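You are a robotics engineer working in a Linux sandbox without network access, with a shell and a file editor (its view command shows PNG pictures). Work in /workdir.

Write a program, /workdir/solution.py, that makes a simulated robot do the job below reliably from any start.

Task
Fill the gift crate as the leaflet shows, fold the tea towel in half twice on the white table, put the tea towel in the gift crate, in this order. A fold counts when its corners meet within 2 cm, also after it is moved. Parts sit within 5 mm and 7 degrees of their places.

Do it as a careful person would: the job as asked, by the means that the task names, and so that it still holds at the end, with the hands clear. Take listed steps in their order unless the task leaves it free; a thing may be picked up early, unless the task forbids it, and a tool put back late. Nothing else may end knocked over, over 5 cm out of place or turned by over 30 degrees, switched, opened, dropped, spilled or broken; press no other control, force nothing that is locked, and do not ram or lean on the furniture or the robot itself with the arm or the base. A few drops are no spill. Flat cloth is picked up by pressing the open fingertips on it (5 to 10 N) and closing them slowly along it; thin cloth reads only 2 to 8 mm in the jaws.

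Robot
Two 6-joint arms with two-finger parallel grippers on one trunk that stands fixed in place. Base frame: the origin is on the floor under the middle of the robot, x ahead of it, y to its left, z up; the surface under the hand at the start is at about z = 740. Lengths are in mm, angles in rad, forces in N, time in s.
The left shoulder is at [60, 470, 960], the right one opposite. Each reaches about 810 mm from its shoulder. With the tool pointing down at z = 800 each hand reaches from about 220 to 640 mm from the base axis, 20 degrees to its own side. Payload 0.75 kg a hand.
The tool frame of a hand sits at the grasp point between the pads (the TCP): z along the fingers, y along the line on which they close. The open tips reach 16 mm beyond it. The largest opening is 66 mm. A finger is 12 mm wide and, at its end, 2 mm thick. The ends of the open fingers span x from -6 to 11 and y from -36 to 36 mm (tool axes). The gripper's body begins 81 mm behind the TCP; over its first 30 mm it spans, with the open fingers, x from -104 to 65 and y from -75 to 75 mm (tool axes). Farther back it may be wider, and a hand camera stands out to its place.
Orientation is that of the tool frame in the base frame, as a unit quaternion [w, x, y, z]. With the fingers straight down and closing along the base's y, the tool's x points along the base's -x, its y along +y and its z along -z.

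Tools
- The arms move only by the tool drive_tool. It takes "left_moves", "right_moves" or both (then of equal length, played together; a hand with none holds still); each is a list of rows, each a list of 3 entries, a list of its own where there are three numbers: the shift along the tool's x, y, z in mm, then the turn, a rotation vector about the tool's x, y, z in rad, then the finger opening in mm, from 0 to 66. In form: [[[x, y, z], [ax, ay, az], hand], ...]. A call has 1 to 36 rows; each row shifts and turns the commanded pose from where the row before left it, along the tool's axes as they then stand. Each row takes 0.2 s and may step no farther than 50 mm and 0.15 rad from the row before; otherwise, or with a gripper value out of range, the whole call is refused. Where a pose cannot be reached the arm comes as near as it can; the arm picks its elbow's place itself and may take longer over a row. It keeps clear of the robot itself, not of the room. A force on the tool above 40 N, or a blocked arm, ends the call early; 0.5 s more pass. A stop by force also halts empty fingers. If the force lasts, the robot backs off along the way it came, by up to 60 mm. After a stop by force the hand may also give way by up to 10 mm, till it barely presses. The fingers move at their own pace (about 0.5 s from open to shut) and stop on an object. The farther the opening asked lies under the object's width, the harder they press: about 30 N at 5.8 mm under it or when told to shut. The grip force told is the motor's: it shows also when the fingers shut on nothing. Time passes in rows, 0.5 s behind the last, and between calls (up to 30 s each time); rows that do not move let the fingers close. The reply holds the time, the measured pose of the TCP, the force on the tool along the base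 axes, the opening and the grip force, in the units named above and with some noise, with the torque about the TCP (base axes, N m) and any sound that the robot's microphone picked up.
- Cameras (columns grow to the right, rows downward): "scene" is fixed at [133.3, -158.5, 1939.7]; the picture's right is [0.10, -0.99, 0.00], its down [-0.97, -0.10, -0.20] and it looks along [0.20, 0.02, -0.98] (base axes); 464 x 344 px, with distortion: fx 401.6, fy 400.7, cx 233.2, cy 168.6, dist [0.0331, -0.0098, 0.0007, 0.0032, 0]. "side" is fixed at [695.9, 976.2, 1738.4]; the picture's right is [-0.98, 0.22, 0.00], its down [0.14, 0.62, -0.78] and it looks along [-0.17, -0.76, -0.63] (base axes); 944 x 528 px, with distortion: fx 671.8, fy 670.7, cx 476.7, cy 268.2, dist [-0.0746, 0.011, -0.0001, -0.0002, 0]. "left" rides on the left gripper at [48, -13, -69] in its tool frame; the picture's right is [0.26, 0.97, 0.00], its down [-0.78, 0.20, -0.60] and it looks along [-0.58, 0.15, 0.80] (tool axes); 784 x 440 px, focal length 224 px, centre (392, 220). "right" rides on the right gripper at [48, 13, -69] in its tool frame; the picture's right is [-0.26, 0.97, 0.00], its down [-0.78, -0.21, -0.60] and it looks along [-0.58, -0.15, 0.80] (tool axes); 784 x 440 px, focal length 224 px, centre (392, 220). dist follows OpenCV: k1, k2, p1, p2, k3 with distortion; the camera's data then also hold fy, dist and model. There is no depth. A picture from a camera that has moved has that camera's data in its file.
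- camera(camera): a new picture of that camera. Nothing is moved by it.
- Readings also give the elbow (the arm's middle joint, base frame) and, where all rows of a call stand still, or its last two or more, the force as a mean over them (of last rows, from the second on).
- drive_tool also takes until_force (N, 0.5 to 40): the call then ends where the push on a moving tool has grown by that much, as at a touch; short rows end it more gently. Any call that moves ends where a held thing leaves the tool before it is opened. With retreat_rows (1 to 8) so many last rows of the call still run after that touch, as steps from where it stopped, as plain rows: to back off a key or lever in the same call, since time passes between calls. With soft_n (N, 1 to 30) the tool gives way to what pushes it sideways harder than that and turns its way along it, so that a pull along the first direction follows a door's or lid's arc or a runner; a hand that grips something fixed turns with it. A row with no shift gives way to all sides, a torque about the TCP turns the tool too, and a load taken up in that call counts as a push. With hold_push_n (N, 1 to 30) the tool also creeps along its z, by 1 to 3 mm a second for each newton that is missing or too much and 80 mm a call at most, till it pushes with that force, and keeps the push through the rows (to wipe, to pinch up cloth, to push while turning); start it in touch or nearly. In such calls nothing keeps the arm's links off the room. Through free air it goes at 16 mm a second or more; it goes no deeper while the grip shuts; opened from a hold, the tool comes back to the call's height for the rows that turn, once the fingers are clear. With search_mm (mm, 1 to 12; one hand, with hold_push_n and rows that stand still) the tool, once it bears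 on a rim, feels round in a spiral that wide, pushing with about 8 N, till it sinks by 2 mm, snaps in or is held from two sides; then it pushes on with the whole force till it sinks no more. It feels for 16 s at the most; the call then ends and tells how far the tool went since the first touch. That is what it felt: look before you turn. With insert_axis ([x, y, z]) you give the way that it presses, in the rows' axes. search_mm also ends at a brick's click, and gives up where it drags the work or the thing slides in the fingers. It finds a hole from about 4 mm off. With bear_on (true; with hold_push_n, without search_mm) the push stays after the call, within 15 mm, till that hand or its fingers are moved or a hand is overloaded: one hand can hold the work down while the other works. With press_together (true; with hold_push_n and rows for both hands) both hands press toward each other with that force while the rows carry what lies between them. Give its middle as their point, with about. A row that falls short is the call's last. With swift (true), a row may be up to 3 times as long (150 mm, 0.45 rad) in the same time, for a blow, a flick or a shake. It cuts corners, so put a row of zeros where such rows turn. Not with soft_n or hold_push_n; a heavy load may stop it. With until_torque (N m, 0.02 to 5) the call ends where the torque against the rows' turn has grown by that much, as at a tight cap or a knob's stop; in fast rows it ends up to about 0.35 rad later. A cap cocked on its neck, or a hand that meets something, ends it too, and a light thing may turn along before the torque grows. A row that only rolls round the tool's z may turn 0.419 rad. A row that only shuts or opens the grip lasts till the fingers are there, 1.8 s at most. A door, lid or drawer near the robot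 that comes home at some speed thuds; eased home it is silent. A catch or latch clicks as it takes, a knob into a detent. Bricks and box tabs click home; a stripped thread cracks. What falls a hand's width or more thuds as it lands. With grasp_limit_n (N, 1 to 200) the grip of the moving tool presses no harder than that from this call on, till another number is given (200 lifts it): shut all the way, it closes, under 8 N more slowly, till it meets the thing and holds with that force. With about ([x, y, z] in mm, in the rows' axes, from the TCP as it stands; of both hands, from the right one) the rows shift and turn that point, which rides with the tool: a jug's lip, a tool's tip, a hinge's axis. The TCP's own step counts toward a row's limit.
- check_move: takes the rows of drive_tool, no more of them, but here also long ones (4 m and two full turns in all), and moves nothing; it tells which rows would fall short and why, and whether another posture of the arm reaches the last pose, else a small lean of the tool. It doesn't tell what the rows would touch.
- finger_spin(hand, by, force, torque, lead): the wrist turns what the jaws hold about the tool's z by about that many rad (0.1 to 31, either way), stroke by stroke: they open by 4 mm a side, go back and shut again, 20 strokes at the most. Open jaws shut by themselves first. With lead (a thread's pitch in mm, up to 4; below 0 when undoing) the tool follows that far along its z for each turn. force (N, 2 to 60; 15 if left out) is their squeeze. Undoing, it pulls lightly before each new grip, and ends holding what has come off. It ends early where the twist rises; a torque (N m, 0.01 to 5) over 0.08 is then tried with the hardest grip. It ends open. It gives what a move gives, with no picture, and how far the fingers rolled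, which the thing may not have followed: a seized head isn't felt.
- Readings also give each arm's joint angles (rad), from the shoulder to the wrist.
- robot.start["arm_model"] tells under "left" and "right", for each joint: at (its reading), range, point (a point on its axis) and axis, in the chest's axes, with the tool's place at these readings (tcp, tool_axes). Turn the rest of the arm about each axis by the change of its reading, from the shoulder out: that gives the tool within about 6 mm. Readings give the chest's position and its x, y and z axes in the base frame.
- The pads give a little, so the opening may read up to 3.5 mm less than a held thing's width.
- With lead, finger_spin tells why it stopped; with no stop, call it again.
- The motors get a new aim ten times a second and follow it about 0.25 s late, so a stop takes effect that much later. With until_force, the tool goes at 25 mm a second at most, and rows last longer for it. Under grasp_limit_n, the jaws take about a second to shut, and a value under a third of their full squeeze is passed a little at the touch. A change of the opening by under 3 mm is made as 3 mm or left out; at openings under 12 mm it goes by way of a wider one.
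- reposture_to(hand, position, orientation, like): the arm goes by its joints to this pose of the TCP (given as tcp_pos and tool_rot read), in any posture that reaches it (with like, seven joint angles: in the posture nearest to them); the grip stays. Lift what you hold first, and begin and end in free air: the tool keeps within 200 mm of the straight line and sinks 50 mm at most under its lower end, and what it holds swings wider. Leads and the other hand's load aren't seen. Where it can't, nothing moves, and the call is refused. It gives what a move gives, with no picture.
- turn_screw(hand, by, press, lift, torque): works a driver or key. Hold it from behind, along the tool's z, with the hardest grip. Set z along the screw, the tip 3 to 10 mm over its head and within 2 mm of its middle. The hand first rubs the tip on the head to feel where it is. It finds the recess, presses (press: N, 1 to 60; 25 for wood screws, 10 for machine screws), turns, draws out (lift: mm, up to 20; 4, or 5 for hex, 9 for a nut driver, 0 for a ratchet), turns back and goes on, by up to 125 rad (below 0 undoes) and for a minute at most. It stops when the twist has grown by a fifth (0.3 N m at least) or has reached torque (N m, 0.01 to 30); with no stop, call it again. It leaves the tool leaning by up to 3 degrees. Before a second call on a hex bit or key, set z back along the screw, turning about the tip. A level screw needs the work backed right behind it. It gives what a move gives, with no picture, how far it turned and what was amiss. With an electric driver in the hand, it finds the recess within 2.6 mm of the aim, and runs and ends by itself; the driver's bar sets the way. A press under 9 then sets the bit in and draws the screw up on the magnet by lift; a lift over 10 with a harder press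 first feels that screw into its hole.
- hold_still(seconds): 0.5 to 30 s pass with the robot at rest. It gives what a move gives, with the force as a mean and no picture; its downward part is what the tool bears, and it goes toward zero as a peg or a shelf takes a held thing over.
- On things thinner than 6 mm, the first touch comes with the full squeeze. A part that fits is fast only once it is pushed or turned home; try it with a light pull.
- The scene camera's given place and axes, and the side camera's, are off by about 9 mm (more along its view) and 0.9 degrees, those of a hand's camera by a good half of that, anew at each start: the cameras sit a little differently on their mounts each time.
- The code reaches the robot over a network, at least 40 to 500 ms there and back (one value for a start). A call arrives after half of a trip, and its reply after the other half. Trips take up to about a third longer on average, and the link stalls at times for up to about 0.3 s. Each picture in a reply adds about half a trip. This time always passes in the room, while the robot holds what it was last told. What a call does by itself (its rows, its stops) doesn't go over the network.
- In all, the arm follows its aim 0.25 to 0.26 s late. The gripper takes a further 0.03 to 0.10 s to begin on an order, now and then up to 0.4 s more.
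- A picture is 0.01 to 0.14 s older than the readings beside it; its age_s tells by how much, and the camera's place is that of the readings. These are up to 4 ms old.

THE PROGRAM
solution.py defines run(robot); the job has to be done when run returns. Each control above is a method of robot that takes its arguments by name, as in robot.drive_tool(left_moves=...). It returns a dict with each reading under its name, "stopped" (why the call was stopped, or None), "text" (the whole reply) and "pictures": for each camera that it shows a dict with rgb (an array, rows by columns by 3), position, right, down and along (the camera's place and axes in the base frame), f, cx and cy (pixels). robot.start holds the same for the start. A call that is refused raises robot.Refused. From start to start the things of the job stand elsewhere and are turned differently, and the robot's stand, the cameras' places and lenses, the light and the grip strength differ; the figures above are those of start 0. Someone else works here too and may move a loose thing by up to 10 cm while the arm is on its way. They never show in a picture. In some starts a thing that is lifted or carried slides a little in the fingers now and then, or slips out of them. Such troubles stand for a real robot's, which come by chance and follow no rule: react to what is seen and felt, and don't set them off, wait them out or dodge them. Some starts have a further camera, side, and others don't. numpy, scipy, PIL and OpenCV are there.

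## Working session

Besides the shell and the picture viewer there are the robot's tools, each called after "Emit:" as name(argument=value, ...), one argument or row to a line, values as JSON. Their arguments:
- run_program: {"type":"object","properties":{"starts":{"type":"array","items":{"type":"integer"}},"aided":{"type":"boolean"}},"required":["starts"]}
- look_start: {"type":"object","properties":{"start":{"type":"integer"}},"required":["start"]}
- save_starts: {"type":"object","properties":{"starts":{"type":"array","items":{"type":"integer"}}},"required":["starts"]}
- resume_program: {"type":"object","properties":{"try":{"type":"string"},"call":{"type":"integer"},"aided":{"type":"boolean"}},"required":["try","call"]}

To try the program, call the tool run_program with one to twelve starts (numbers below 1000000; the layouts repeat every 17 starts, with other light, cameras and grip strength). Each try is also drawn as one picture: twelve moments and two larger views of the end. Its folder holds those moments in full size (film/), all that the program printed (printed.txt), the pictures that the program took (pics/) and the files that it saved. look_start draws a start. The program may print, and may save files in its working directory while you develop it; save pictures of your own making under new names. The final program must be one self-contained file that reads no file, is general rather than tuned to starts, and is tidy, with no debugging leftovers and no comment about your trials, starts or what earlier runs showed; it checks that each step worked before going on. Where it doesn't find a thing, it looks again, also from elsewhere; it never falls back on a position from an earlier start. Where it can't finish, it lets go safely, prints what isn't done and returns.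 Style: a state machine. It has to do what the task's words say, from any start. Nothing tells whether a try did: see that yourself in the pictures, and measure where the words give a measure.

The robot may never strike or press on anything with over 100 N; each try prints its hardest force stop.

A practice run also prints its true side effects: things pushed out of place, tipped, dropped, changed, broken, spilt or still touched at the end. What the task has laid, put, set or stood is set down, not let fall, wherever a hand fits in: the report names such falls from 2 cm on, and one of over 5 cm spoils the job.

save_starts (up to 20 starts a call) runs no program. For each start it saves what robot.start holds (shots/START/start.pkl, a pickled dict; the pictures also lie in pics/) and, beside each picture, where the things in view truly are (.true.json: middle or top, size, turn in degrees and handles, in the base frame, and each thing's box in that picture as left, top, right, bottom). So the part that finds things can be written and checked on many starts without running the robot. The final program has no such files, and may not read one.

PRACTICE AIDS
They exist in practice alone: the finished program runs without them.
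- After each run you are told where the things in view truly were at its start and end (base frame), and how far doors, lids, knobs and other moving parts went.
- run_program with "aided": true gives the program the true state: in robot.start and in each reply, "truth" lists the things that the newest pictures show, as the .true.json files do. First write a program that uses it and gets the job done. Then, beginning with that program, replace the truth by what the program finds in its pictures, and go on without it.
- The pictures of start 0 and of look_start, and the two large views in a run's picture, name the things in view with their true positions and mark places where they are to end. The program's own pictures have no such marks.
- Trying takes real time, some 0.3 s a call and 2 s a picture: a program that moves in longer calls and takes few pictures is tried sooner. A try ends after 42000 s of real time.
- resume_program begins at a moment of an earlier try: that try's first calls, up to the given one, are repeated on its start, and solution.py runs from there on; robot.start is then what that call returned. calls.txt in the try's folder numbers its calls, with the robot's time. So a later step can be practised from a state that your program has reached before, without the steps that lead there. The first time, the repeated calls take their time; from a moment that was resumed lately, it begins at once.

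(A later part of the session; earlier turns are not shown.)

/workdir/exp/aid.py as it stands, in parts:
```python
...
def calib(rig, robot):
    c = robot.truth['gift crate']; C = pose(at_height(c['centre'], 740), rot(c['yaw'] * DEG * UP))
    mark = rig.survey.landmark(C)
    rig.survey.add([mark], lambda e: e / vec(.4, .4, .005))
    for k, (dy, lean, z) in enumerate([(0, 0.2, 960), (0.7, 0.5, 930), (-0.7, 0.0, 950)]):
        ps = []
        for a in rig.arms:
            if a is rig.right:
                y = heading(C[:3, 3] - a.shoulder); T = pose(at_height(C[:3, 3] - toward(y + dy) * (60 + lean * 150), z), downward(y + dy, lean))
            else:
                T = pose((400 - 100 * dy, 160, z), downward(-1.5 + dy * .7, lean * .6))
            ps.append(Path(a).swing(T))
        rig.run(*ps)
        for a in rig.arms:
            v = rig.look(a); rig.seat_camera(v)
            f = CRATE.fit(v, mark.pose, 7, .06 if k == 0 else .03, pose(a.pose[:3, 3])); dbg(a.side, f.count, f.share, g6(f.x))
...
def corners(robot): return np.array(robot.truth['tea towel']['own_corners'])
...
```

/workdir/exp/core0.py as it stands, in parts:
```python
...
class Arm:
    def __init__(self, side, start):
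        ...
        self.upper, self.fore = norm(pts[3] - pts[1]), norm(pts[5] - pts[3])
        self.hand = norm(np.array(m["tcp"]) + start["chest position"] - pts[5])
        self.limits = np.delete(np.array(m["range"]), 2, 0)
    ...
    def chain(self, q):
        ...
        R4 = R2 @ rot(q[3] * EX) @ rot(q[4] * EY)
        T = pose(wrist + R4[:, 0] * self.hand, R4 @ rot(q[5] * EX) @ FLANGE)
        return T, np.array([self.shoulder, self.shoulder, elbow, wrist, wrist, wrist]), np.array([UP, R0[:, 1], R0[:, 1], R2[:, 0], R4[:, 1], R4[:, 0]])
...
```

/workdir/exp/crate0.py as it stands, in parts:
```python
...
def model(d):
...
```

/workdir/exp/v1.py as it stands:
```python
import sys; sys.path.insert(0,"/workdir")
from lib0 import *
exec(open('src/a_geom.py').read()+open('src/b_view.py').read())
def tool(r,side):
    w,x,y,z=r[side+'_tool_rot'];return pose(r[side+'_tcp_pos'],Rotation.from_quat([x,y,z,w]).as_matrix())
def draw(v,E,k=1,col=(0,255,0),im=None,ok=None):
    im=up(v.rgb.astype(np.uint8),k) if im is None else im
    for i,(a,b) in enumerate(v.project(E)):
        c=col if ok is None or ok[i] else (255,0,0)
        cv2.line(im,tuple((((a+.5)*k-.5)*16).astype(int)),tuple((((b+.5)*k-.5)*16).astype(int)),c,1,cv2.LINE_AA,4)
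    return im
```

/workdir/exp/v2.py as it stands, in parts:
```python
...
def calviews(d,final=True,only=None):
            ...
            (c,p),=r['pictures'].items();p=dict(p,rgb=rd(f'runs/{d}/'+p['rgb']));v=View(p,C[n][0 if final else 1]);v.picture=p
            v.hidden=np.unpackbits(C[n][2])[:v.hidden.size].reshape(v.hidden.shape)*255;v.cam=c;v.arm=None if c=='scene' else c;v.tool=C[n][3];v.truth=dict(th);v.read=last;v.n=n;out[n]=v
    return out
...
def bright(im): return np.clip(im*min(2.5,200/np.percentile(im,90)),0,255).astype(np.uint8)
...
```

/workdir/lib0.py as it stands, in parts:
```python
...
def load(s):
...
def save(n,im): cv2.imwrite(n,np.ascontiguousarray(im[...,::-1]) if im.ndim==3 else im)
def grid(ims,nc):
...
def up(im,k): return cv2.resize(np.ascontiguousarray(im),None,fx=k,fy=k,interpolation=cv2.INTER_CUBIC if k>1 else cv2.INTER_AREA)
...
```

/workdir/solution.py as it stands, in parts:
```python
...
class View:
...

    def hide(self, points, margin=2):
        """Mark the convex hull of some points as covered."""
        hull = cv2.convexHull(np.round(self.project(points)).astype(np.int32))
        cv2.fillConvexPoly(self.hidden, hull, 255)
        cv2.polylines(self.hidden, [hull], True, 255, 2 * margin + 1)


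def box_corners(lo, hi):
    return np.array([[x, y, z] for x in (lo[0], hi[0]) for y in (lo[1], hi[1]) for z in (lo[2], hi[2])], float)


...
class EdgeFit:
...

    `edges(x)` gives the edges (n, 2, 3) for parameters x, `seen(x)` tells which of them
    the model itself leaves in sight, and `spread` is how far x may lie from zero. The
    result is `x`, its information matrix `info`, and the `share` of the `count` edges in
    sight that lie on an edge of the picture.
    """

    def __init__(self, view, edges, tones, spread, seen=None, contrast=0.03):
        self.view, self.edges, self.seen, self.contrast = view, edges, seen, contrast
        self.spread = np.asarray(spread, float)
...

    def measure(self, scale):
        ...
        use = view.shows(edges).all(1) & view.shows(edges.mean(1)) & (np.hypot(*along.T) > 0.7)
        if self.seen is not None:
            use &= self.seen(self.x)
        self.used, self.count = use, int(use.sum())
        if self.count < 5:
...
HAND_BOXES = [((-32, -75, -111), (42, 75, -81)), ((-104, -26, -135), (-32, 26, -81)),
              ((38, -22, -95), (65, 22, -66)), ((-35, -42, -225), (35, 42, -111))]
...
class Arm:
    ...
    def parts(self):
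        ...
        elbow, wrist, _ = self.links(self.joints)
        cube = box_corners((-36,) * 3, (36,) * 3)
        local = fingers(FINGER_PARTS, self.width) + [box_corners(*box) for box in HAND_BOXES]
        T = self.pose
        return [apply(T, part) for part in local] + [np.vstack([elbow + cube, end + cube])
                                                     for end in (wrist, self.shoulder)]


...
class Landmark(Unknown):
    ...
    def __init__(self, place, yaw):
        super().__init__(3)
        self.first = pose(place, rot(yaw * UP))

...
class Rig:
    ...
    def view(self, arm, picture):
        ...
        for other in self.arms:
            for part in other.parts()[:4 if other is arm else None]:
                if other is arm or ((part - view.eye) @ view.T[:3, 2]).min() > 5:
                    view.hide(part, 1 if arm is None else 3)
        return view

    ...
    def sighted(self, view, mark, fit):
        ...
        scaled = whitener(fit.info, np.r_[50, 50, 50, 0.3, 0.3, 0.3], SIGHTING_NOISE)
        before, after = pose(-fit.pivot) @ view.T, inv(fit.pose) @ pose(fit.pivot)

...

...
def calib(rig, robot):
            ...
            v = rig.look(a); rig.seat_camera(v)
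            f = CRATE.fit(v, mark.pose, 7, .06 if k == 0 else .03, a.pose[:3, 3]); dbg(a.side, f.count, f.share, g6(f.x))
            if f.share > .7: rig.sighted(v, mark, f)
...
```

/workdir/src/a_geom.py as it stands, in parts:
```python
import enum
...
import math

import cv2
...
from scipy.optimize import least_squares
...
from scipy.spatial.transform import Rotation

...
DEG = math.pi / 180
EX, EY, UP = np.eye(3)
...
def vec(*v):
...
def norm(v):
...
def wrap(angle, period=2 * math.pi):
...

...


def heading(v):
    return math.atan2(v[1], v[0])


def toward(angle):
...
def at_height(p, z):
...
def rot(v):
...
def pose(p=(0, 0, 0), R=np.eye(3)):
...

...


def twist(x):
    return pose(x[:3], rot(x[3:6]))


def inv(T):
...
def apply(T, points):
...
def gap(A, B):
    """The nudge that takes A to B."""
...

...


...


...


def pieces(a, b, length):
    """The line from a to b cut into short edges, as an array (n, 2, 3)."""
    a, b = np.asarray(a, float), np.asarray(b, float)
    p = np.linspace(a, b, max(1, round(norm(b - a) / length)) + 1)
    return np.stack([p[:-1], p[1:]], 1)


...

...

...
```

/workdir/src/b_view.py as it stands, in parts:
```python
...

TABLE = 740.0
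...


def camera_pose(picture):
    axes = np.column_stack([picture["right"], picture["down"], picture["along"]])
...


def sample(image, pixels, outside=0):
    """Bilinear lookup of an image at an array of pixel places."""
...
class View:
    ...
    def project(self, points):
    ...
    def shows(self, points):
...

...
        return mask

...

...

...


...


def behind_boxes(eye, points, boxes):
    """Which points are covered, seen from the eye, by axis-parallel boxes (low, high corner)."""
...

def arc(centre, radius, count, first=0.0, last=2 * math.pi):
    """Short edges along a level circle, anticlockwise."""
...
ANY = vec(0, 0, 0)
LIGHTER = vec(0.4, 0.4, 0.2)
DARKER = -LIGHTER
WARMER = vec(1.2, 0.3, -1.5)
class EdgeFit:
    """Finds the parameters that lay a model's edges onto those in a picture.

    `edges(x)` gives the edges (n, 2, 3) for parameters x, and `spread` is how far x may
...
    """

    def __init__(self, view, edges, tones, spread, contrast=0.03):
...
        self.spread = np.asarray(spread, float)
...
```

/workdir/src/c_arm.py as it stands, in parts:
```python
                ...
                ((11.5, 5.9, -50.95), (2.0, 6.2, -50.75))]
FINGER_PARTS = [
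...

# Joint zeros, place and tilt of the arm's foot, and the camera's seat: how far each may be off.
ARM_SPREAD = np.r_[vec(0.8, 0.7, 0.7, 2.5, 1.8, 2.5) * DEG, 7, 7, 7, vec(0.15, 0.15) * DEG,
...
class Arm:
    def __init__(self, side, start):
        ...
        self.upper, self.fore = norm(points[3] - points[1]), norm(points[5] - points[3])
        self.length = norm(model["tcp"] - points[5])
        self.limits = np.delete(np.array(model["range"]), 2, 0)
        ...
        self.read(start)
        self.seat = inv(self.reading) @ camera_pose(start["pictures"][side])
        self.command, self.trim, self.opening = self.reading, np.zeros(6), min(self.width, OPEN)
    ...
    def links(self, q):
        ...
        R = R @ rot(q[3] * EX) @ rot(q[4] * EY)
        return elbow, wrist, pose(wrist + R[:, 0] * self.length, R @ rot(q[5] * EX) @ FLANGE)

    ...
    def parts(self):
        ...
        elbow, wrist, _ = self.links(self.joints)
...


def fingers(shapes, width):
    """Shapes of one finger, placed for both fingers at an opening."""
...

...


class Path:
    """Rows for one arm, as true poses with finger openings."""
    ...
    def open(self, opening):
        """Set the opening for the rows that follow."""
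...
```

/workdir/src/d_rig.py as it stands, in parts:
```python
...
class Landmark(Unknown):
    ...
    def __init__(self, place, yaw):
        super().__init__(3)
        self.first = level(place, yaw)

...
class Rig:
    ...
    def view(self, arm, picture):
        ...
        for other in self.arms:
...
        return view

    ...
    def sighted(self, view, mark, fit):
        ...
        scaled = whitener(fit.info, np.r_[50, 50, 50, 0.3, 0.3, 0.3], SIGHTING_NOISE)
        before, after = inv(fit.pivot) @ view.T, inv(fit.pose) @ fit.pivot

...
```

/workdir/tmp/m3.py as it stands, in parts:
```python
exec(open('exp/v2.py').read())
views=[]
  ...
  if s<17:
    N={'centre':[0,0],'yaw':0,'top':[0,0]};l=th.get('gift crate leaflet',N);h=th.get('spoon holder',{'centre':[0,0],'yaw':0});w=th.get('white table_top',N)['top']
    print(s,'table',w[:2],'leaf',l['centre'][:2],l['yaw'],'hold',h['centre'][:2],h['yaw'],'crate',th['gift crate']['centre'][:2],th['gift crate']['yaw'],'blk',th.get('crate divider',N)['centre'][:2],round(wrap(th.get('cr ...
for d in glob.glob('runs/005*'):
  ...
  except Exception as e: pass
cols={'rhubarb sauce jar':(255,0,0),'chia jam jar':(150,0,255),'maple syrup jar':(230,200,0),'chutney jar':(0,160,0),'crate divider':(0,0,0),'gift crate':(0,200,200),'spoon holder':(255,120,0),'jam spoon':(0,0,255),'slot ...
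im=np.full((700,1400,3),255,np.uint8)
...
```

View /workdir/tmp/a.png

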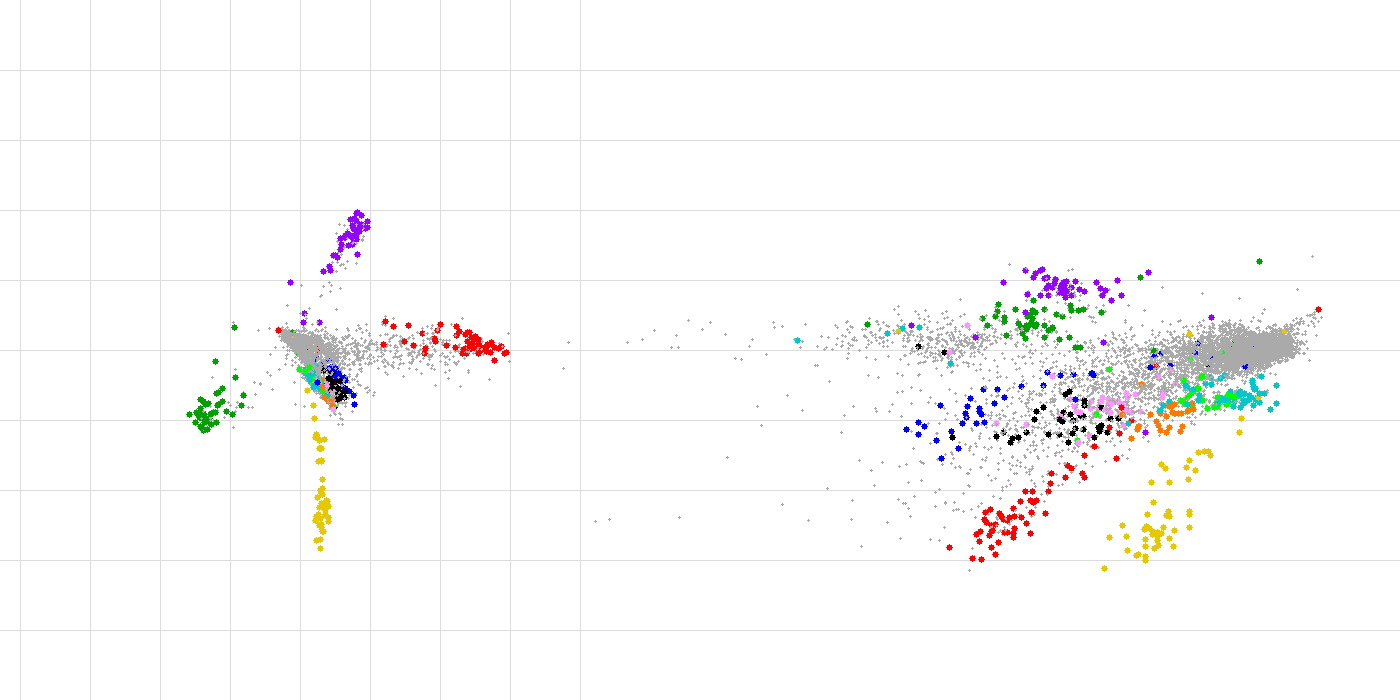

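```bash
cd /workdir && python3 - <<'E'
s=open('src/a_geom.py').read()
s=s.replace("import math\n","import enum\nimport functools\nimport itertools\nimport math\n").replace("from scipy.spatial.transform","from scipy.spatial import ConvexHull\nfrom scipy.spatial.transform")
s=s.replace('''def twist(x):''','''def level(p, yaw=0.0):
    return pose(p, rot(yaw * UP))


def twist(x):''')
s=s.replace('''def heading(v):''','''def ramp(x, zero, one):
    return np.clip((x - zero) / (one - zero), 0, 1)


def heading(v):''')
s+='''

def box(lo, hi):
    return np.array(list(itertools.product(*zip(lo, hi))), float)


def cylinder(radius, low, high, sides=16):
    ring = [radius * (1 + 3.3 / sides ** 2) * toward(2 * math.pi * i / sides) for i in range(sides)]
    return np.array([p + z * UP for z in (low, high) for p in ring])


def ellipsoid(radii, height):
    rings = [cylinder(math.cos(a), math.sin(a), -math.sin(a), 12) for a in vec(11, 33, 55, 77) * DEG]
    return np.vstack(rings) * radii + height * UP


def pieces(a, b, length):
    """The line from a to b cut into short edges, as an array (n, 2, 3)."""
    a, b = np.asarray(a, float), np.asarray(b, float)
    p = np.linspace(a, b, max(1, round(norm(b - a) / length)) + 1)
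    return np.stack([p[:-1], p[1:]], 1)


class Solid:
    """Convex parts, each given by its corners."""

    def __init__(self, *parts):
        self.parts = [np.asarray(part, float) for part in parts]
        self.planes, points = [], list(self.parts)
        for part in self.parts:
            hull = ConvexHull(part)
            self.planes.append(np.unique(hull.equations.round(3), axis=0))
            for i, k in itertools.product(range(len(hull.simplices)), range(3)):
                j = hull.neighbors[i, k]
                if i < j and hull.equations[i, :3] @ hull.equations[j, :3] < 0.999:
                    points.append(pieces(*part[np.delete(hull.simplices[i], k)], 9)[:, 0])
        points = np.vstack(points)
        self.points = points[np.unique((points / 4).round(), axis=0, return_index=True)[1]]
        self.low, self.high = self.points.min(0), self.points.max(0)

    def distance(self, points, far):
        """How near some points come, up to `far`; below zero where they are inside."""
        points = points[((points > self.low - far) & (points < self.high + far)).all(1)]
        return min((planes[:, :3] @ points.T + planes[:, 3:]).max(0).min(initial=far) for planes in self.planes)


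def clearance(solid, T, others, far=40.0):
    """The gap between a solid at T and other solids with their poses, up to `far`."""
    for other, place in others:
        relative = inv(place) @ T
        far = min(far, other.distance(apply(relative, solid.points), max(far, 1)),
                  solid.distance(apply(inv(relative), other.points), max(far, 1)))
    return far
'''
open('src/a_geom.py','w').write(s)

s=open('src/b_view.py').read()
i=s.index('def box_corners');j=s.index('def behind_boxes');s=s[:i]+s[j:]
i=s.index('def pieces');j=s.index('def arc');s=s[:i]+s[j:]
s=s.replace('''    def hide(self, points, margin=2):
        """Mark the convex hull of some points as covered."""
        hull = cv2.convexHull(np.round(self.project(points)).astype(np.int32))
        cv2.fillConvexPoly(self.hidden, hull, 255)
        cv2.polylines(self.hidden, [hull], True, 255, 2 * margin + 1)
''','''    def cover(self, parts, margin=0):
        """A mask of the pixels that convex parts take up."""
        mask = np.zeros_like(self.hidden)
        for part in parts:
            if ((part - self.eye) @ self.T[:3, 2]).min() > 0:
                hull = cv2.convexHull(np.round(self.project(part)).astype(np.int32))
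                cv2.fillConvexPoly(mask, hull, 255)
                cv2.polylines(mask, [hull], True, 255, 2 * margin + 1)
        return mask

    @functools.cached_property
    def shades(self):
        """Log colours, counted from the white of the table."""
        spots = floor_plan((260, -250), (620, 400), 6, TABLE).reshape(-1, 3)
        colours = sample(self.rgb, self.project(spots[self.shows(spots)]))
        if len(colours) < 500:
            colours = self.rgb[self.hidden == 0][::20]
        palest = colours.min(1)
        white = np.median(colours[palest >= np.percentile(palest, 65)], 0)
        return np.log(cv2.GaussianBlur(self.rgb, (0, 0), 0.6) / white + np.float32(0.04))

    def likeness(self, colour):
        """For each pixel, from 0 to 1, how much it has one of the HUES."""
        hue, width, strength = HUES[colour]
        red, blue = (self.shades[..., i] - self.shades[..., 1] for i in (0, 2))
        off = abs(wrap(np.arctan2(blue, red) - hue * DEG)) / DEG
        return ramp(off, 1.6 * width, width) * ramp(np.hypot(red, blue), 0.4 * strength, strength)

    def read(self, image, points):
        """The values of an image of this view at points, not a number where they are out of sight."""
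        return sample(np.where(self.hidden, np.nan, image).astype(np.float32), self.project(points), np.nan)


def floor_plan(low, high, cell, z):
    """A level grid of points; the first index runs along x."""
    x, y = np.meshgrid(np.arange(low[0], high[0], cell), np.arange(low[1], high[1], cell), indexing="ij")
    return np.stack([x, y, np.full(x.shape, z)], -1).astype(float)
''')
s=s.replace('''def camera_pose(picture):''','''TABLE = 740.0
# Direction (degrees) in the plane of log red and log blue over green, its tolerance, and full strength.
HUES = {"red": (2, 13, 0.7), "purple": (66, 18, 0.5), "yellow": (-83, 11, 0.6), "green": (-148, 25, 0.4),
        "wood": (-50, 24, 0.24)}


def camera_pose(picture):''')
open('src/b_view.py','w').write(s)

s=open('src/c_arm.py').read()
s=s.replace("TABLE = 740.0\n","")
i=s.index('FINGER_PARTS = [');j=s.index('# Joint zeros')
s=s[:i]+'''FINGER_PARTS = [
    [(8, 0, 18), (-1, 0, 18), (9, 2, 17), (-1, 2, 17), (15, 15, -12), (-12, 15, -12),
     (19, 4, -37), (20, 24, -37), (-26, 7, -50), (-26, 25, -50)],
    [(x, y, z) for x, z in ((20, -36), (28, -44), (30, -50), (19, -80), (-26, -50), (-26, -80)) for y in (5, 27)]]
# The rest of the hand: rail, housing, camera and wrist.
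PALM_PARTS = [box((-32, -75, -111), (24, 75, -81)),
              [(x, y, z) for x, z in ((-104, -97), (-114, -119), (-68, -138), (-32, -134), (-32, -108))
               for y in (-25, 25)],
              box((24, -22, -92), (65, 22, -68)), box((-38, -38, -220), (38, 38, -111))]

'''+s[j:]
s=s.replace('''        cube = box_corners((-36,) * 3, (36,) * 3)
        local = fingers(FINGER_PARTS, self.width) + [box_corners(*box) for box in HAND_BOXES]
        T = self.pose
        return [apply(T, part) for part in local] + [np.vstack([elbow + cube, end + cube])
                                                     for end in (wrist, self.shoulder)]
''','''        cube, T = box((-36,) * 3, (36,) * 3), self.pose
        return ([apply(T, part) for part in fingers(FINGER_PARTS, self.width) + PALM_PARTS]
                + [np.vstack([elbow + cube, end + cube]) for end in (wrist, self.shoulder)])
''')
s=s.replace('''class Path:''','''@functools.lru_cache(None)
def hand(opening):
    return Solid(*fingers(FINGER_PARTS, opening), *PALM_PARTS)


class Path:''')
s=s.replace("self.hand =","self.length =").replace("* self.hand","* self.length")
open('src/c_arm.py','w').write(s)

s=open('src/d_rig.py').read()
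s=s.replace('''            for part in other.parts()[:4 if other is arm else None]:
                if other is arm or ((part - view.eye) @ view.T[:3, 2]).min() > 5:
                    view.hide(part, 1 if arm is None else 3)
''','''            view.hidden |= view.cover(other.parts()[:4 if other is arm else None], 1 if arm is None else 2)
''').replace("pose(place, rot(yaw * UP))","level(place, yaw)")
open('src/d_rig.py','w').write(s)
E
cat > src/e_models.py <<'E'


# --------------------------------------------------------------------------
# The rigid things of the job: their shapes, and finding them in a picture
# --------------------------------------------------------------------------

class Model(Solid):
    """A thing that is known by its outline. Its frame lies in the middle of its foot.

    `tones` tells for each part how it stands out from what is behind it (None: not at all).
    """

    def __init__(self, colour, parts, tones):
        super().__init__(*parts)
        self.colour, self.tones = colour, tones

    def outline(self, view, T):
        """Edges that should show with the thing at T, and their tones."""
        edges, tones = [np.zeros((0, 2, 3))], []
        length = max(3.5, 7 * norm(T[:3, 3] - view.eye) / view.focal[0])
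        shown = [(part, tone) for part, tone in zip(self.parts, self.tones) if tone is not None]
        for part, tone in shown:
            pixels = view.project(apply(T, part)).astype(np.float32)
            ring = part[cv2.convexHull(pixels, clockwise=True, returnPoints=False).ravel()]
            rim = np.concatenate([pieces(a, b, length) for a, b in zip(ring, np.roll(ring, -1, 0))])
            rest = view.cover([apply(T, other) for other, _ in shown if other is not part])
            edges.append(rim[sample(rest, view.project(apply(T, rim.mean(1)))) == 0])
            tones += [tone] * len(edges[-1])
        return np.concatenate(edges), np.reshape(tones, (-1, 3))

    def fit(self, view, guess, shift, turn, pivot=None):
        """Fit the pose in all six ways; `shift` and `turn` are its spread in the frame `pivot`."""
        pivot = pose(guess[:3, 3]) if pivot is None else pivot
        edges, tones = self.outline(view, guess)
        inside = inv(pivot) @ guess
        spread = np.r_[np.ones(3) * shift, np.ones(3) * turn]
        fit = EdgeFit(view, lambda x: apply(pivot @ twist(x) @ inside, edges), tones, spread)
        fit.pose, fit.pivot = pivot @ twist(fit.x) @ inside, pivot
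        return fit

    def filled(self, view, T):
        """How much of the thing's place in the picture has its colour."""
        parts = [apply(T, part) for part, tone in zip(self.parts, self.tones) if tone is not None]
        inside = view.cover(parts) > view.hidden
        return float(view.likeness(self.colour)[inside].sum() / (inside.sum() + 3))


def sweep(view, image, probes, low, high, yaws, count, cell=4.0):
    """Level poses in an area at which the image is higher at each probe's first point than at its second."""
    border = math.ceil(np.hypot(probes[..., 0], probes[..., 1]).max() / cell) + 1
    layers = {z: view.read(image, floor_plan(vec(*low) - border * cell, vec(*high) + border * cell, cell, TABLE + z))
              for z in np.unique(probes[..., 2])}

    def around(point):
        i, j = np.round(point[:2] / cell).astype(int)
        return layers[point[2]][border + i:i - border, border + j:j - border]
    scores = np.array([sum(np.fmax(np.minimum(around(a) - around(b), 1), 0)
                           for a, b in np.dstack([apply(level((0, 0, 0), yaw), probes)[..., :2], probes[..., 2]]))
                       for yaw in yaws])
    peaks = np.argwhere((scores == ndimage.maximum_filter(scores, 9)) & (scores > 0.2 * len(probes)))
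    found = []
    for k, i, j in peaks[np.argsort(-scores[tuple(peaks.T)])][:300]:
        T = level((low[0] + i * cell, low[1] + j * cell, TABLE), yaws[k])
        if len(found) < count and all(norm(gap(T, other) * (1, 1, 1, 60, 60, 60)) > 20 for other in found):
            found.append(T)
    return found


def rectangle(lo, hi, z):
    """The four sides of a level rectangle, anticlockwise."""
    c = [(lo[0], lo[1], z), (hi[0], lo[1], z), (hi[0], hi[1], z), (lo[0], hi[1], z)]
    return list(zip(c, c[1:] + c[:1]))


class Crate(Model):
    """The crate's y axis points toward the bays of the jars."""

    OUTER, INNER, RIM, FLOOR, SLOT, SOCKET_TOP = 133.0, 125.0, 40.0, 6.0, 68.0, 34.0
    SOCKETS = {"spoon": (-108, 86.5), "dipper": (-108, 115.5)}
    BAYS = {"red": (-67.75, 99), "purple": (-13.25, 99), "yellow": (41.25, 99), "green": (96.2, 99)}

    def __init__(self):
        o, i = self.OUTER, self.INNER
        self.edges, self.edge_tones = np.zeros((0, 2, 3)), np.zeros((0, 3))
        self.lines(rectangle((-o, -o), (o, o), self.RIM), 22, ANY)
        self.lines(rectangle((-o, -o), (o, o), 1), 44, ANY)
        self.lines(rectangle((-i, -i), (i, i), self.RIM), 21, DARKER)
        self.walls = len(self.edges)
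        self.boxes = [((-o, -o, 0), (o, -i, self.RIM)), ((-o, i, 0), (o, o, self.RIM)),
                      ((-o, -o, 0), (-i, o, self.RIM)), ((i, -o, 0), (o, o, self.RIM))]
        for x in -95 + 54.5 * np.arange(4):
            self.boxes.append(((x - 1.6, 75, 0), (x + 1.6, i, 28)))
            self.lines(rectangle(*self.boxes[-1], 28)[1::2], 17, LIGHTER)
        for x, y in itertools.product((-i, i - 7), (self.SLOT - 8.5, self.SLOT + 3.5)):
            self.boxes.append(((x, y, 0), (x + 7, y + 5, 38)))
            self.lines(rectangle(*self.boxes[-1], 38), 10, LIGHTER)
        for place in self.SOCKETS.values():
            self.lines(arc(at_height(place, self.SOCKET_TOP), 9, 10), 9, LIGHTER)
            self.lines(arc(at_height(place, self.SOCKET_TOP - 1), 4.1, 6), 9, DARKER)
        super().__init__("wood", [box(*corners) for corners in self.boxes], [ANY] * 4)

    def lines(self, lines, length, tone):
        edges = np.concatenate([pieces(a, b, length) for a, b in lines])
        self.edges = np.concatenate([self.edges, edges])
        self.edge_tones = np.vstack([self.edge_tones, np.tile(tone, (len(edges), 1))])

    def outline(self, view, T):
        seen = ~behind_boxes(apply(inv(T), view.eye), self.edges.mean(1), self.boxes)
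        return self.edges[seen], self.edge_tones[seen]


BROWNER = 0.6 * DARKER + 0.6 * WARMER
LID_TONES = {"red": vec(0.9, -0.9, -0.2), "purple": vec(-0.2, -0.9, 0.9),
             "yellow": vec(0.3, 0.7, -1.0), "green": vec(-1.2, 1.2, -0.2)}
SHAFT = cylinder(3.5, 0, 75, 12)

CRATE = Crate()
JARS = {colour: Model(colour, [cylinder(21.5, 44, 57, 32), cylinder(22.5, 0, 44)], [tone, None])
        for colour, tone in LID_TONES.items()}
DIVIDER = Model("wood", [box((-124, -3, 0), (124, 3, 42))], [BROWNER])
BLOCK = Model("wood", [box((-45, -22, 0), (45, 22, 18))], [BROWNER])
SPOON = Model("wood", [SHAFT, ellipsoid((10.2, 3.5, 16.2), 88)], [DARKER] * 2)
DIPPER = Model("wood", [SHAFT, cylinder(9.5, 75, 97)], [WARMER] * 2)
HOLDER = Model("wood", [box((-45, -18, 0), (45, 18, 12))] + [cylinder(9, 12, 40) + x * EX for x in (-28, 28)],
               [WARMER] * 3)


def joined(*members):
    """One model of several, each given with its pose."""
    return Model("wood", [apply(T, part) for model, T in members for part in model.parts],
                 [tone for model, _ in members for tone in model.tones])


def best_fit(view, model, guesses, shift, turn):
    """The best of the fits from some guesses that shows enough of the thing in its colour, or None."""
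    best = None
    for guess in guesses:
        fit = model.fit(view, guess, shift, turn)
        fit.merit = fit.score * min(1, 2 * fit.used.mean()) * min(1, 0.3 + model.filled(view, fit.pose))
        if fit.merit > (0.3 if best is None else best.merit):
            best = fit
    return best


def brownness(view):
    return (view.shades @ vec(2.2, -0.5, -3.2)) * (1 - view.likeness("red"))


def find_crate(view, low, high):
    side = [[(t, 129, Crate.RIM), (t, 119, Crate.RIM)] for t in np.linspace(-110, 110, 9)]
    probes = np.concatenate([apply(level((0, 0, 0), k * math.pi / 2), side) for k in range(4)]).round()
    guesses = sweep(view, 7 * view.shades.mean(-1), probes, low, high, np.arange(0, 90, 2) * DEG, 6, 3.0)
    return best_fit(view, CRATE, guesses, 6, (0.02, 0.02, 0.03))


def find_jar(view, colour, low, high):
    probes = np.array([[r * toward(a) + 54 * UP for r in (inner, 33)]
                       for a in np.arange(12) * math.pi / 6 for inner in (7, 16)])
    guesses = sweep(view, view.likeness(colour), probes, low, high, [0], 6)
    return best_fit(view, JARS[colour], guesses, (5, 5, 3), 0.02)


def find_divider(view, low, high):
    probes = np.array([[(x, 0, 32), (x, y, 32)] for x in (-115, -95, -75, -55, 55, 75, 95, 115) for y in (-26, 26)]
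                      + [[(x, y, 18), (x, 3 * y, 18)] for x in (-30, 0, 30) for y in (-14, 14)], float)
    guesses = sweep(view, brownness(view), probes, low, high, np.arange(-90, 90, 3) * DEG, 8)
    return best_fit(view, DIVIDER_IN_BLOCK, guesses, (8, 8, 5), (0.03, 0.03, 0.05))


def find_holder(view, low, high):
    probes = np.array([[(x, y, 10), (x, 4 * y, 10)] for x in (-36, 0, 36) for y in (-8, 8)]
                      + [[(x, 0, 10), (1.6 * x, 0, 10)] for x in (-38, 38)]
                      + [[(x, 0, z), (x + d, 0, z)] for x in (-28, 28) for z in (60, 98) for d in (-20, 20)], float)
    guesses = sweep(view, brownness(view), probes, low, high, np.arange(-90, 90, 12) * DEG, 8)
    guesses = [T @ level((0, 0, 0), yaw) for T in guesses for yaw in (0, math.pi)]
    return best_fit(view, FULL_HOLDER, guesses, (6, 6, 4), (0.03, 0.03, 0.12))


IN_BLOCK, IN_HOLDER = pose(6 * UP), {"spoon": pose((-28, 0, 12)), "dipper": pose((28, 0, 12))}
DIVIDER_IN_BLOCK = joined((BLOCK, pose()), (DIVIDER, IN_BLOCK))
FULL_HOLDER = joined((HOLDER, pose()), (SPOON, IN_HOLDER["spoon"]), (DIPPER, IN_HOLDER["dipper"]))
E
python3 - <<'E'
s=open('/workdir/src/b_view.py').read()
s=s.replace("spread, seen=None, contrast=0.03)","spread, contrast=0.03)").replace("self.view, self.edges, self.seen, self.contrast = view, edges, seen, contrast","self.view, self.edges, self.contrast = view, edges, contrast")
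s=s.replace('''        if self.seen is not None:
            use &= self.seen(self.x)
''','').replace('''for parameters x, `seen(x)` tells which of them
    the model itself leaves in sight, and `spread` is how far x may lie from zero. The
    result is `x`, its information matrix `info`, and the `share` of the `count` edges in
    sight that lie on an edge of the picture.''','''for parameters x, and `spread` is how far x may
    lie from zero. The result is `x`, its information matrix `info`, and the `share` of
    the `count` edges in sight that lie on an edge of the picture.''')
open('/workdir/src/b_view.py','w').write(s)
s=open('/workdir/src/d_rig.py').read()
s=s.replace("pose(-fit.pivot) @ view.T, inv(fit.pose) @ pose(fit.pivot)","inv(fit.pivot) @ view.T, inv(fit.pose) @ fit.pivot")
open('/workdir/src/d_rig.py','w').write(s)
E
sed -i 's/a.pose\[:3, 3\]); dbg/pose(a.pose[:3, 3])); dbg/' exp/aid.py
cat > tmp/d1.py <<'E'
exec(open('exp/v2.py').read())
import time
JN={'red':'rhubarb sauce jar','purple':'chia jam jar','yellow':'maple syrup jar','green':'chutney jar'}
class RB: pass
TH={}
for s in range(20): TH.setdefault(s%17,{}).update(load(s)[1])
def rep(f,t,per):
    if f is None: return 'none' if t else '(none)'
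    if not t: return '(%.2f %s)'%(f.merit,f.pose[:2,3].round())
    return '%.2f/%d/%d'%(f.merit,norm(f.pose[:2,3]-t['centre'][:2]),abs(wrap(heading(f.pose[:3,0])/DEG-t['yaw'],per)))
def allof(v,th):
    t0=time.time()
    return ['C',rep(find_crate(v,(330,-620),(720,-60)),th.get('gift crate'),90),'J']+[rep(find_jar(v,c,(240,-600),(800,300)),th.get(n),1) for c,n in JN.items()]+['D',rep(find_divider(v,(280,100),(600,500)),th.get('crate divider'),180),'H',rep(find_holder(v,(400,50),(800,520)),th.get('spoon holder'),360),round(time.time()-t0,1)]
for s in range(20):
    r=RB();r.start,_=load(s);rig=Rig(r);v=rig.view(None,r.start['pictures']['scene'])
    print(s,*allof(v,TH[s%17]))
for s in (20,23,26,31,34):
    V=calviews(f'005_start{s}',final=False)
    for n in (2,4,5): print(s,V[n].cam,*allof(V[n],V[23].truth))
E
python3 tmp/d1.py
```

```text
0 C 0.53/16/0 J 0.81/12/0 0.82/11/0 0.84/11/0 0.74/11/0 D none H 0.42/280/40 1.2
1 C 0.53/4/1 J 0.81/6/0 0.94/2/0 0.73/8/0 0.88/4/0 D 0.81/4/0 H 0.90/4/0 1.1
2 C 0.62/7/0 J 0.96/6/0 0.47/5/0 0.86/8/0 0.91/8/0 D 0.79/4/1 H 0.83/10/0 1.2
3 C 0.58/39/0 J 0.97/38/0 0.96/37/0 0.93/40/0 0.94/40/0 D 0.86/40/0 H (0.78 [742. 436.]) 1.4
4 C 0.67/17/0 J 0.66/20/0 0.92/15/0 0.37/20/0 0.88/14/0 D 0.82/16/0 H (0.87 [592. 361.]) 1.4
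5 C 0.46/26/0 J 0.50/26/0 none 0.90/28/0 0.95/21/0 D 0.78/18/0 H 0.90/19/0 1.3
6 C 0.57/12/0 J 0.93/12/0 0.87/18/0 0.91/16/0 0.92/15/0 D 0.84/17/0 H (0.84 [659. 425.]) 1.1
7 C 0.68/11/0 J 0.79/14/0 0.47/13/0 0.75/13/0 0.78/12/0 D 0.83/13/0 H (0.88 [624. 337.]) 1.2
8 C none J 0.88/9/0 0.86/9/0 0.84/10/0 0.80/11/0 D 0.31/200/53 H (0.84 [612. 367.]) 1.3
9 C 0.56/16/0 J 0.98/16/0 0.96/16/0 0.37/18/0 0.96/14/0 D 0.83/15/2 H (0.86 [584. 387.]) 1.1
10 C 0.31/30/0 J 0.80/16/0 0.89/17/0 0.67/18/0 0.87/19/0 D 0.55/177/4 H (0.85 [627. 373.]) 1.2
11 C 0.77/8/0 J 0.79/12/0 0.83/12/0 0.73/14/0 0.85/9/0 D 0.86/8/0 H (0.83 [619. 279.]) 1.3
12 C 0.65/21/0 J 0.86/26/0 none 0.78/25/0 0.75/23/0 D none H 0.82/20/1 1.1
13 C 0.57/34/0 J 0.89/37/0 0.86/37/0 0.88/40/0 0.93/43/0 D 0.90/38/0 H (0.88 [635. 282.]) 1.2
14 C 0.50/8/0 J 0.90/8/0 0.34/6/0 0.78/7/0 0.90/5/0 D 0.84/7/0 H (0.90 [622. 233.]) 1.2
15 C 0.82/3/0 J none 0.94/2/0 0.91/2/0 0.92/1/0 D none H 0.86/4/0 1.5
16 C 0.61/11/0 J 0.78/16/0 0.91/11/0 0.73/17/0 none D 0.31/111/54 H 0.84/10/0 1.3
17 C 0.67/14/0 J 0.82/15/0 0.89/12/0 0.81/16/0 0.85/13/0 D 0.85/14/0 H 0.87/13/0 1.2
18 C 0.46/2/0 J 0.72/8/0 0.84/4/0 0.65/9/0 none D 0.76/2/0 H 0.86/4/0 1.2
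19 C 0.67/15/1 J 0.90/11/0 0.94/15/0 0.84/13/0 0.87/16/0 D 0.85/10/1 H 0.90/7/1 1.3Traceback (most recent call last):
  File "/workdir/tmp/d1.py", line 19, in <module>
    for n in (2,4,5): print(s,V[n].cam,*allof(V[n],V[23].truth))
                                        ~~~~~^^^^^^^^^^^^^^^^^^
  File "/workdir/tmp/d1.py", line 13, in allof
    return ['C',rep(find_crate(v,(330,-620),(720,-60)),th.get('gift crate'),90),'J']+[rep(find_jar(v,c,(240,-600),(800,300)),th.get(n),1) for c,n in JN.items()]+['D',rep(find_divider(v,(280,100),(600,500)),th.get('crate divider'),180),'H',rep(find_holder(v,(400,50),(800,520)),th.get('spoon holder'),360),round(time.time()-t0,1)]
                    ~~~~~~~~~~^^^^^^^^^^^^^^^^^^^^^^^^
  File "src/e_models.py", line 152, in find_crate
    guesses = sweep(view, 7 * view.shades.mean(-1), probes, low, high, np.arange(0, 90, 2) * DEG, 6, 3.0)
  File "src/e_models.py", line 51, in sweep
    layers = {z: view.read(image, floor_plan(vec(*low) - border * cell, vec(*high) + border * cell, cell, TABLE + z))
                 ~~~~~~~~~^^^^^^^^^^^^^^^^^^^^^^^^^^^^^^^^^^^^^^^^^^^^^^^^^^^^^^^^^^^^^^^^^^^^^^^^^^^^^^^^^^^^^^^^^^^
TypeError: 'dict' object is not callable
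```

```bash
cd /workdir && sed -i 's/v.read=last/v.rd=last/' exp/v2.py && sed -i 's/^for s in range(20):$/for s in ():/' tmp/d1.py && python3 tmp/d1.py && cat > tmp/d2.py <<'E'
exec(open('exp/v2.py').read())
class RB: pass
ims=[]
for s in (0,8,10,12,15,16):
    r=RB();r.start,_=load(s);rig=Rig(r);v=rig.view(None,r.start['pictures']['scene'])
    im=bright(v.rgb);im[cv2.Canny(v.hidden,50,100)>0]=(0,255,0);ims.append(im)
save('tmp/a.png',grid(ims,3))
E
python3 tmp/d2.py
```

```text
20 scene C 0.46/30/1 J 0.78/28/0 0.83/24/0 0.85/34/0 0.76/30/0 D 0.82/31/1 H 0.83/39/0 2.4
20 left C none J none 0.58/16/0 none none D 0.74/5/3 H 0.80/17/4 2.1
20 right C 0.50/14/3 J 0.48/52/0 0.38/44/0 0.47/23/0 none D none H none 2.4
23 scene C 0.49/22/0 J 0.97/20/0 0.95/19/0 0.94/21/0 0.94/20/0 D 0.84/16/1 H 0.88/16/0 2.2
23 left C none J none none none none D 0.71/6/2 H 0.61/15/3 1.5
23 right C none J 0.80/21/0 none 0.78/18/0 none D none H none 0.9
26 scene C 0.54/12/0 J 0.88/6/0 0.95/8/0 0.85/2/0 0.96/9/0 D 0.87/14/0 H 0.87/14/1 1.5
26 left C none J 0.43/53/0 0.56/28/0 none none D 0.75/18/1 H 0.73/18/0 1.7
26 right C 0.50/7/0 J 0.36/69/0 0.66/26/0 0.88/9/0 0.88/22/0 D none H none 1.5
31 scene C 0.56/16/0 J 0.87/15/0 0.92/16/0 0.74/14/0 0.84/17/0 D 0.82/20/0 H 0.86/22/0 1.6
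31 left C none J none none none none D 0.77/1/7 H 0.74/23/7 1.6
31 right C 0.48/14/0 J 0.81/10/0 0.95/13/0 0.70/17/0 none D none H none 1.6
34 scene C 0.63/30/0 J 0.71/30/0 0.86/28/0 0.76/34/0 0.78/29/0 D 0.79/25/0 H 0.76/26/0 1.5
34 left C none J none none none none D 0.76/14/1 H 0.34/183/91 1.6
34 right C 0.83/22/5 J 0.57/25/0 none 0.75/7/0 0.60/28/0 D none H none 1.6
```

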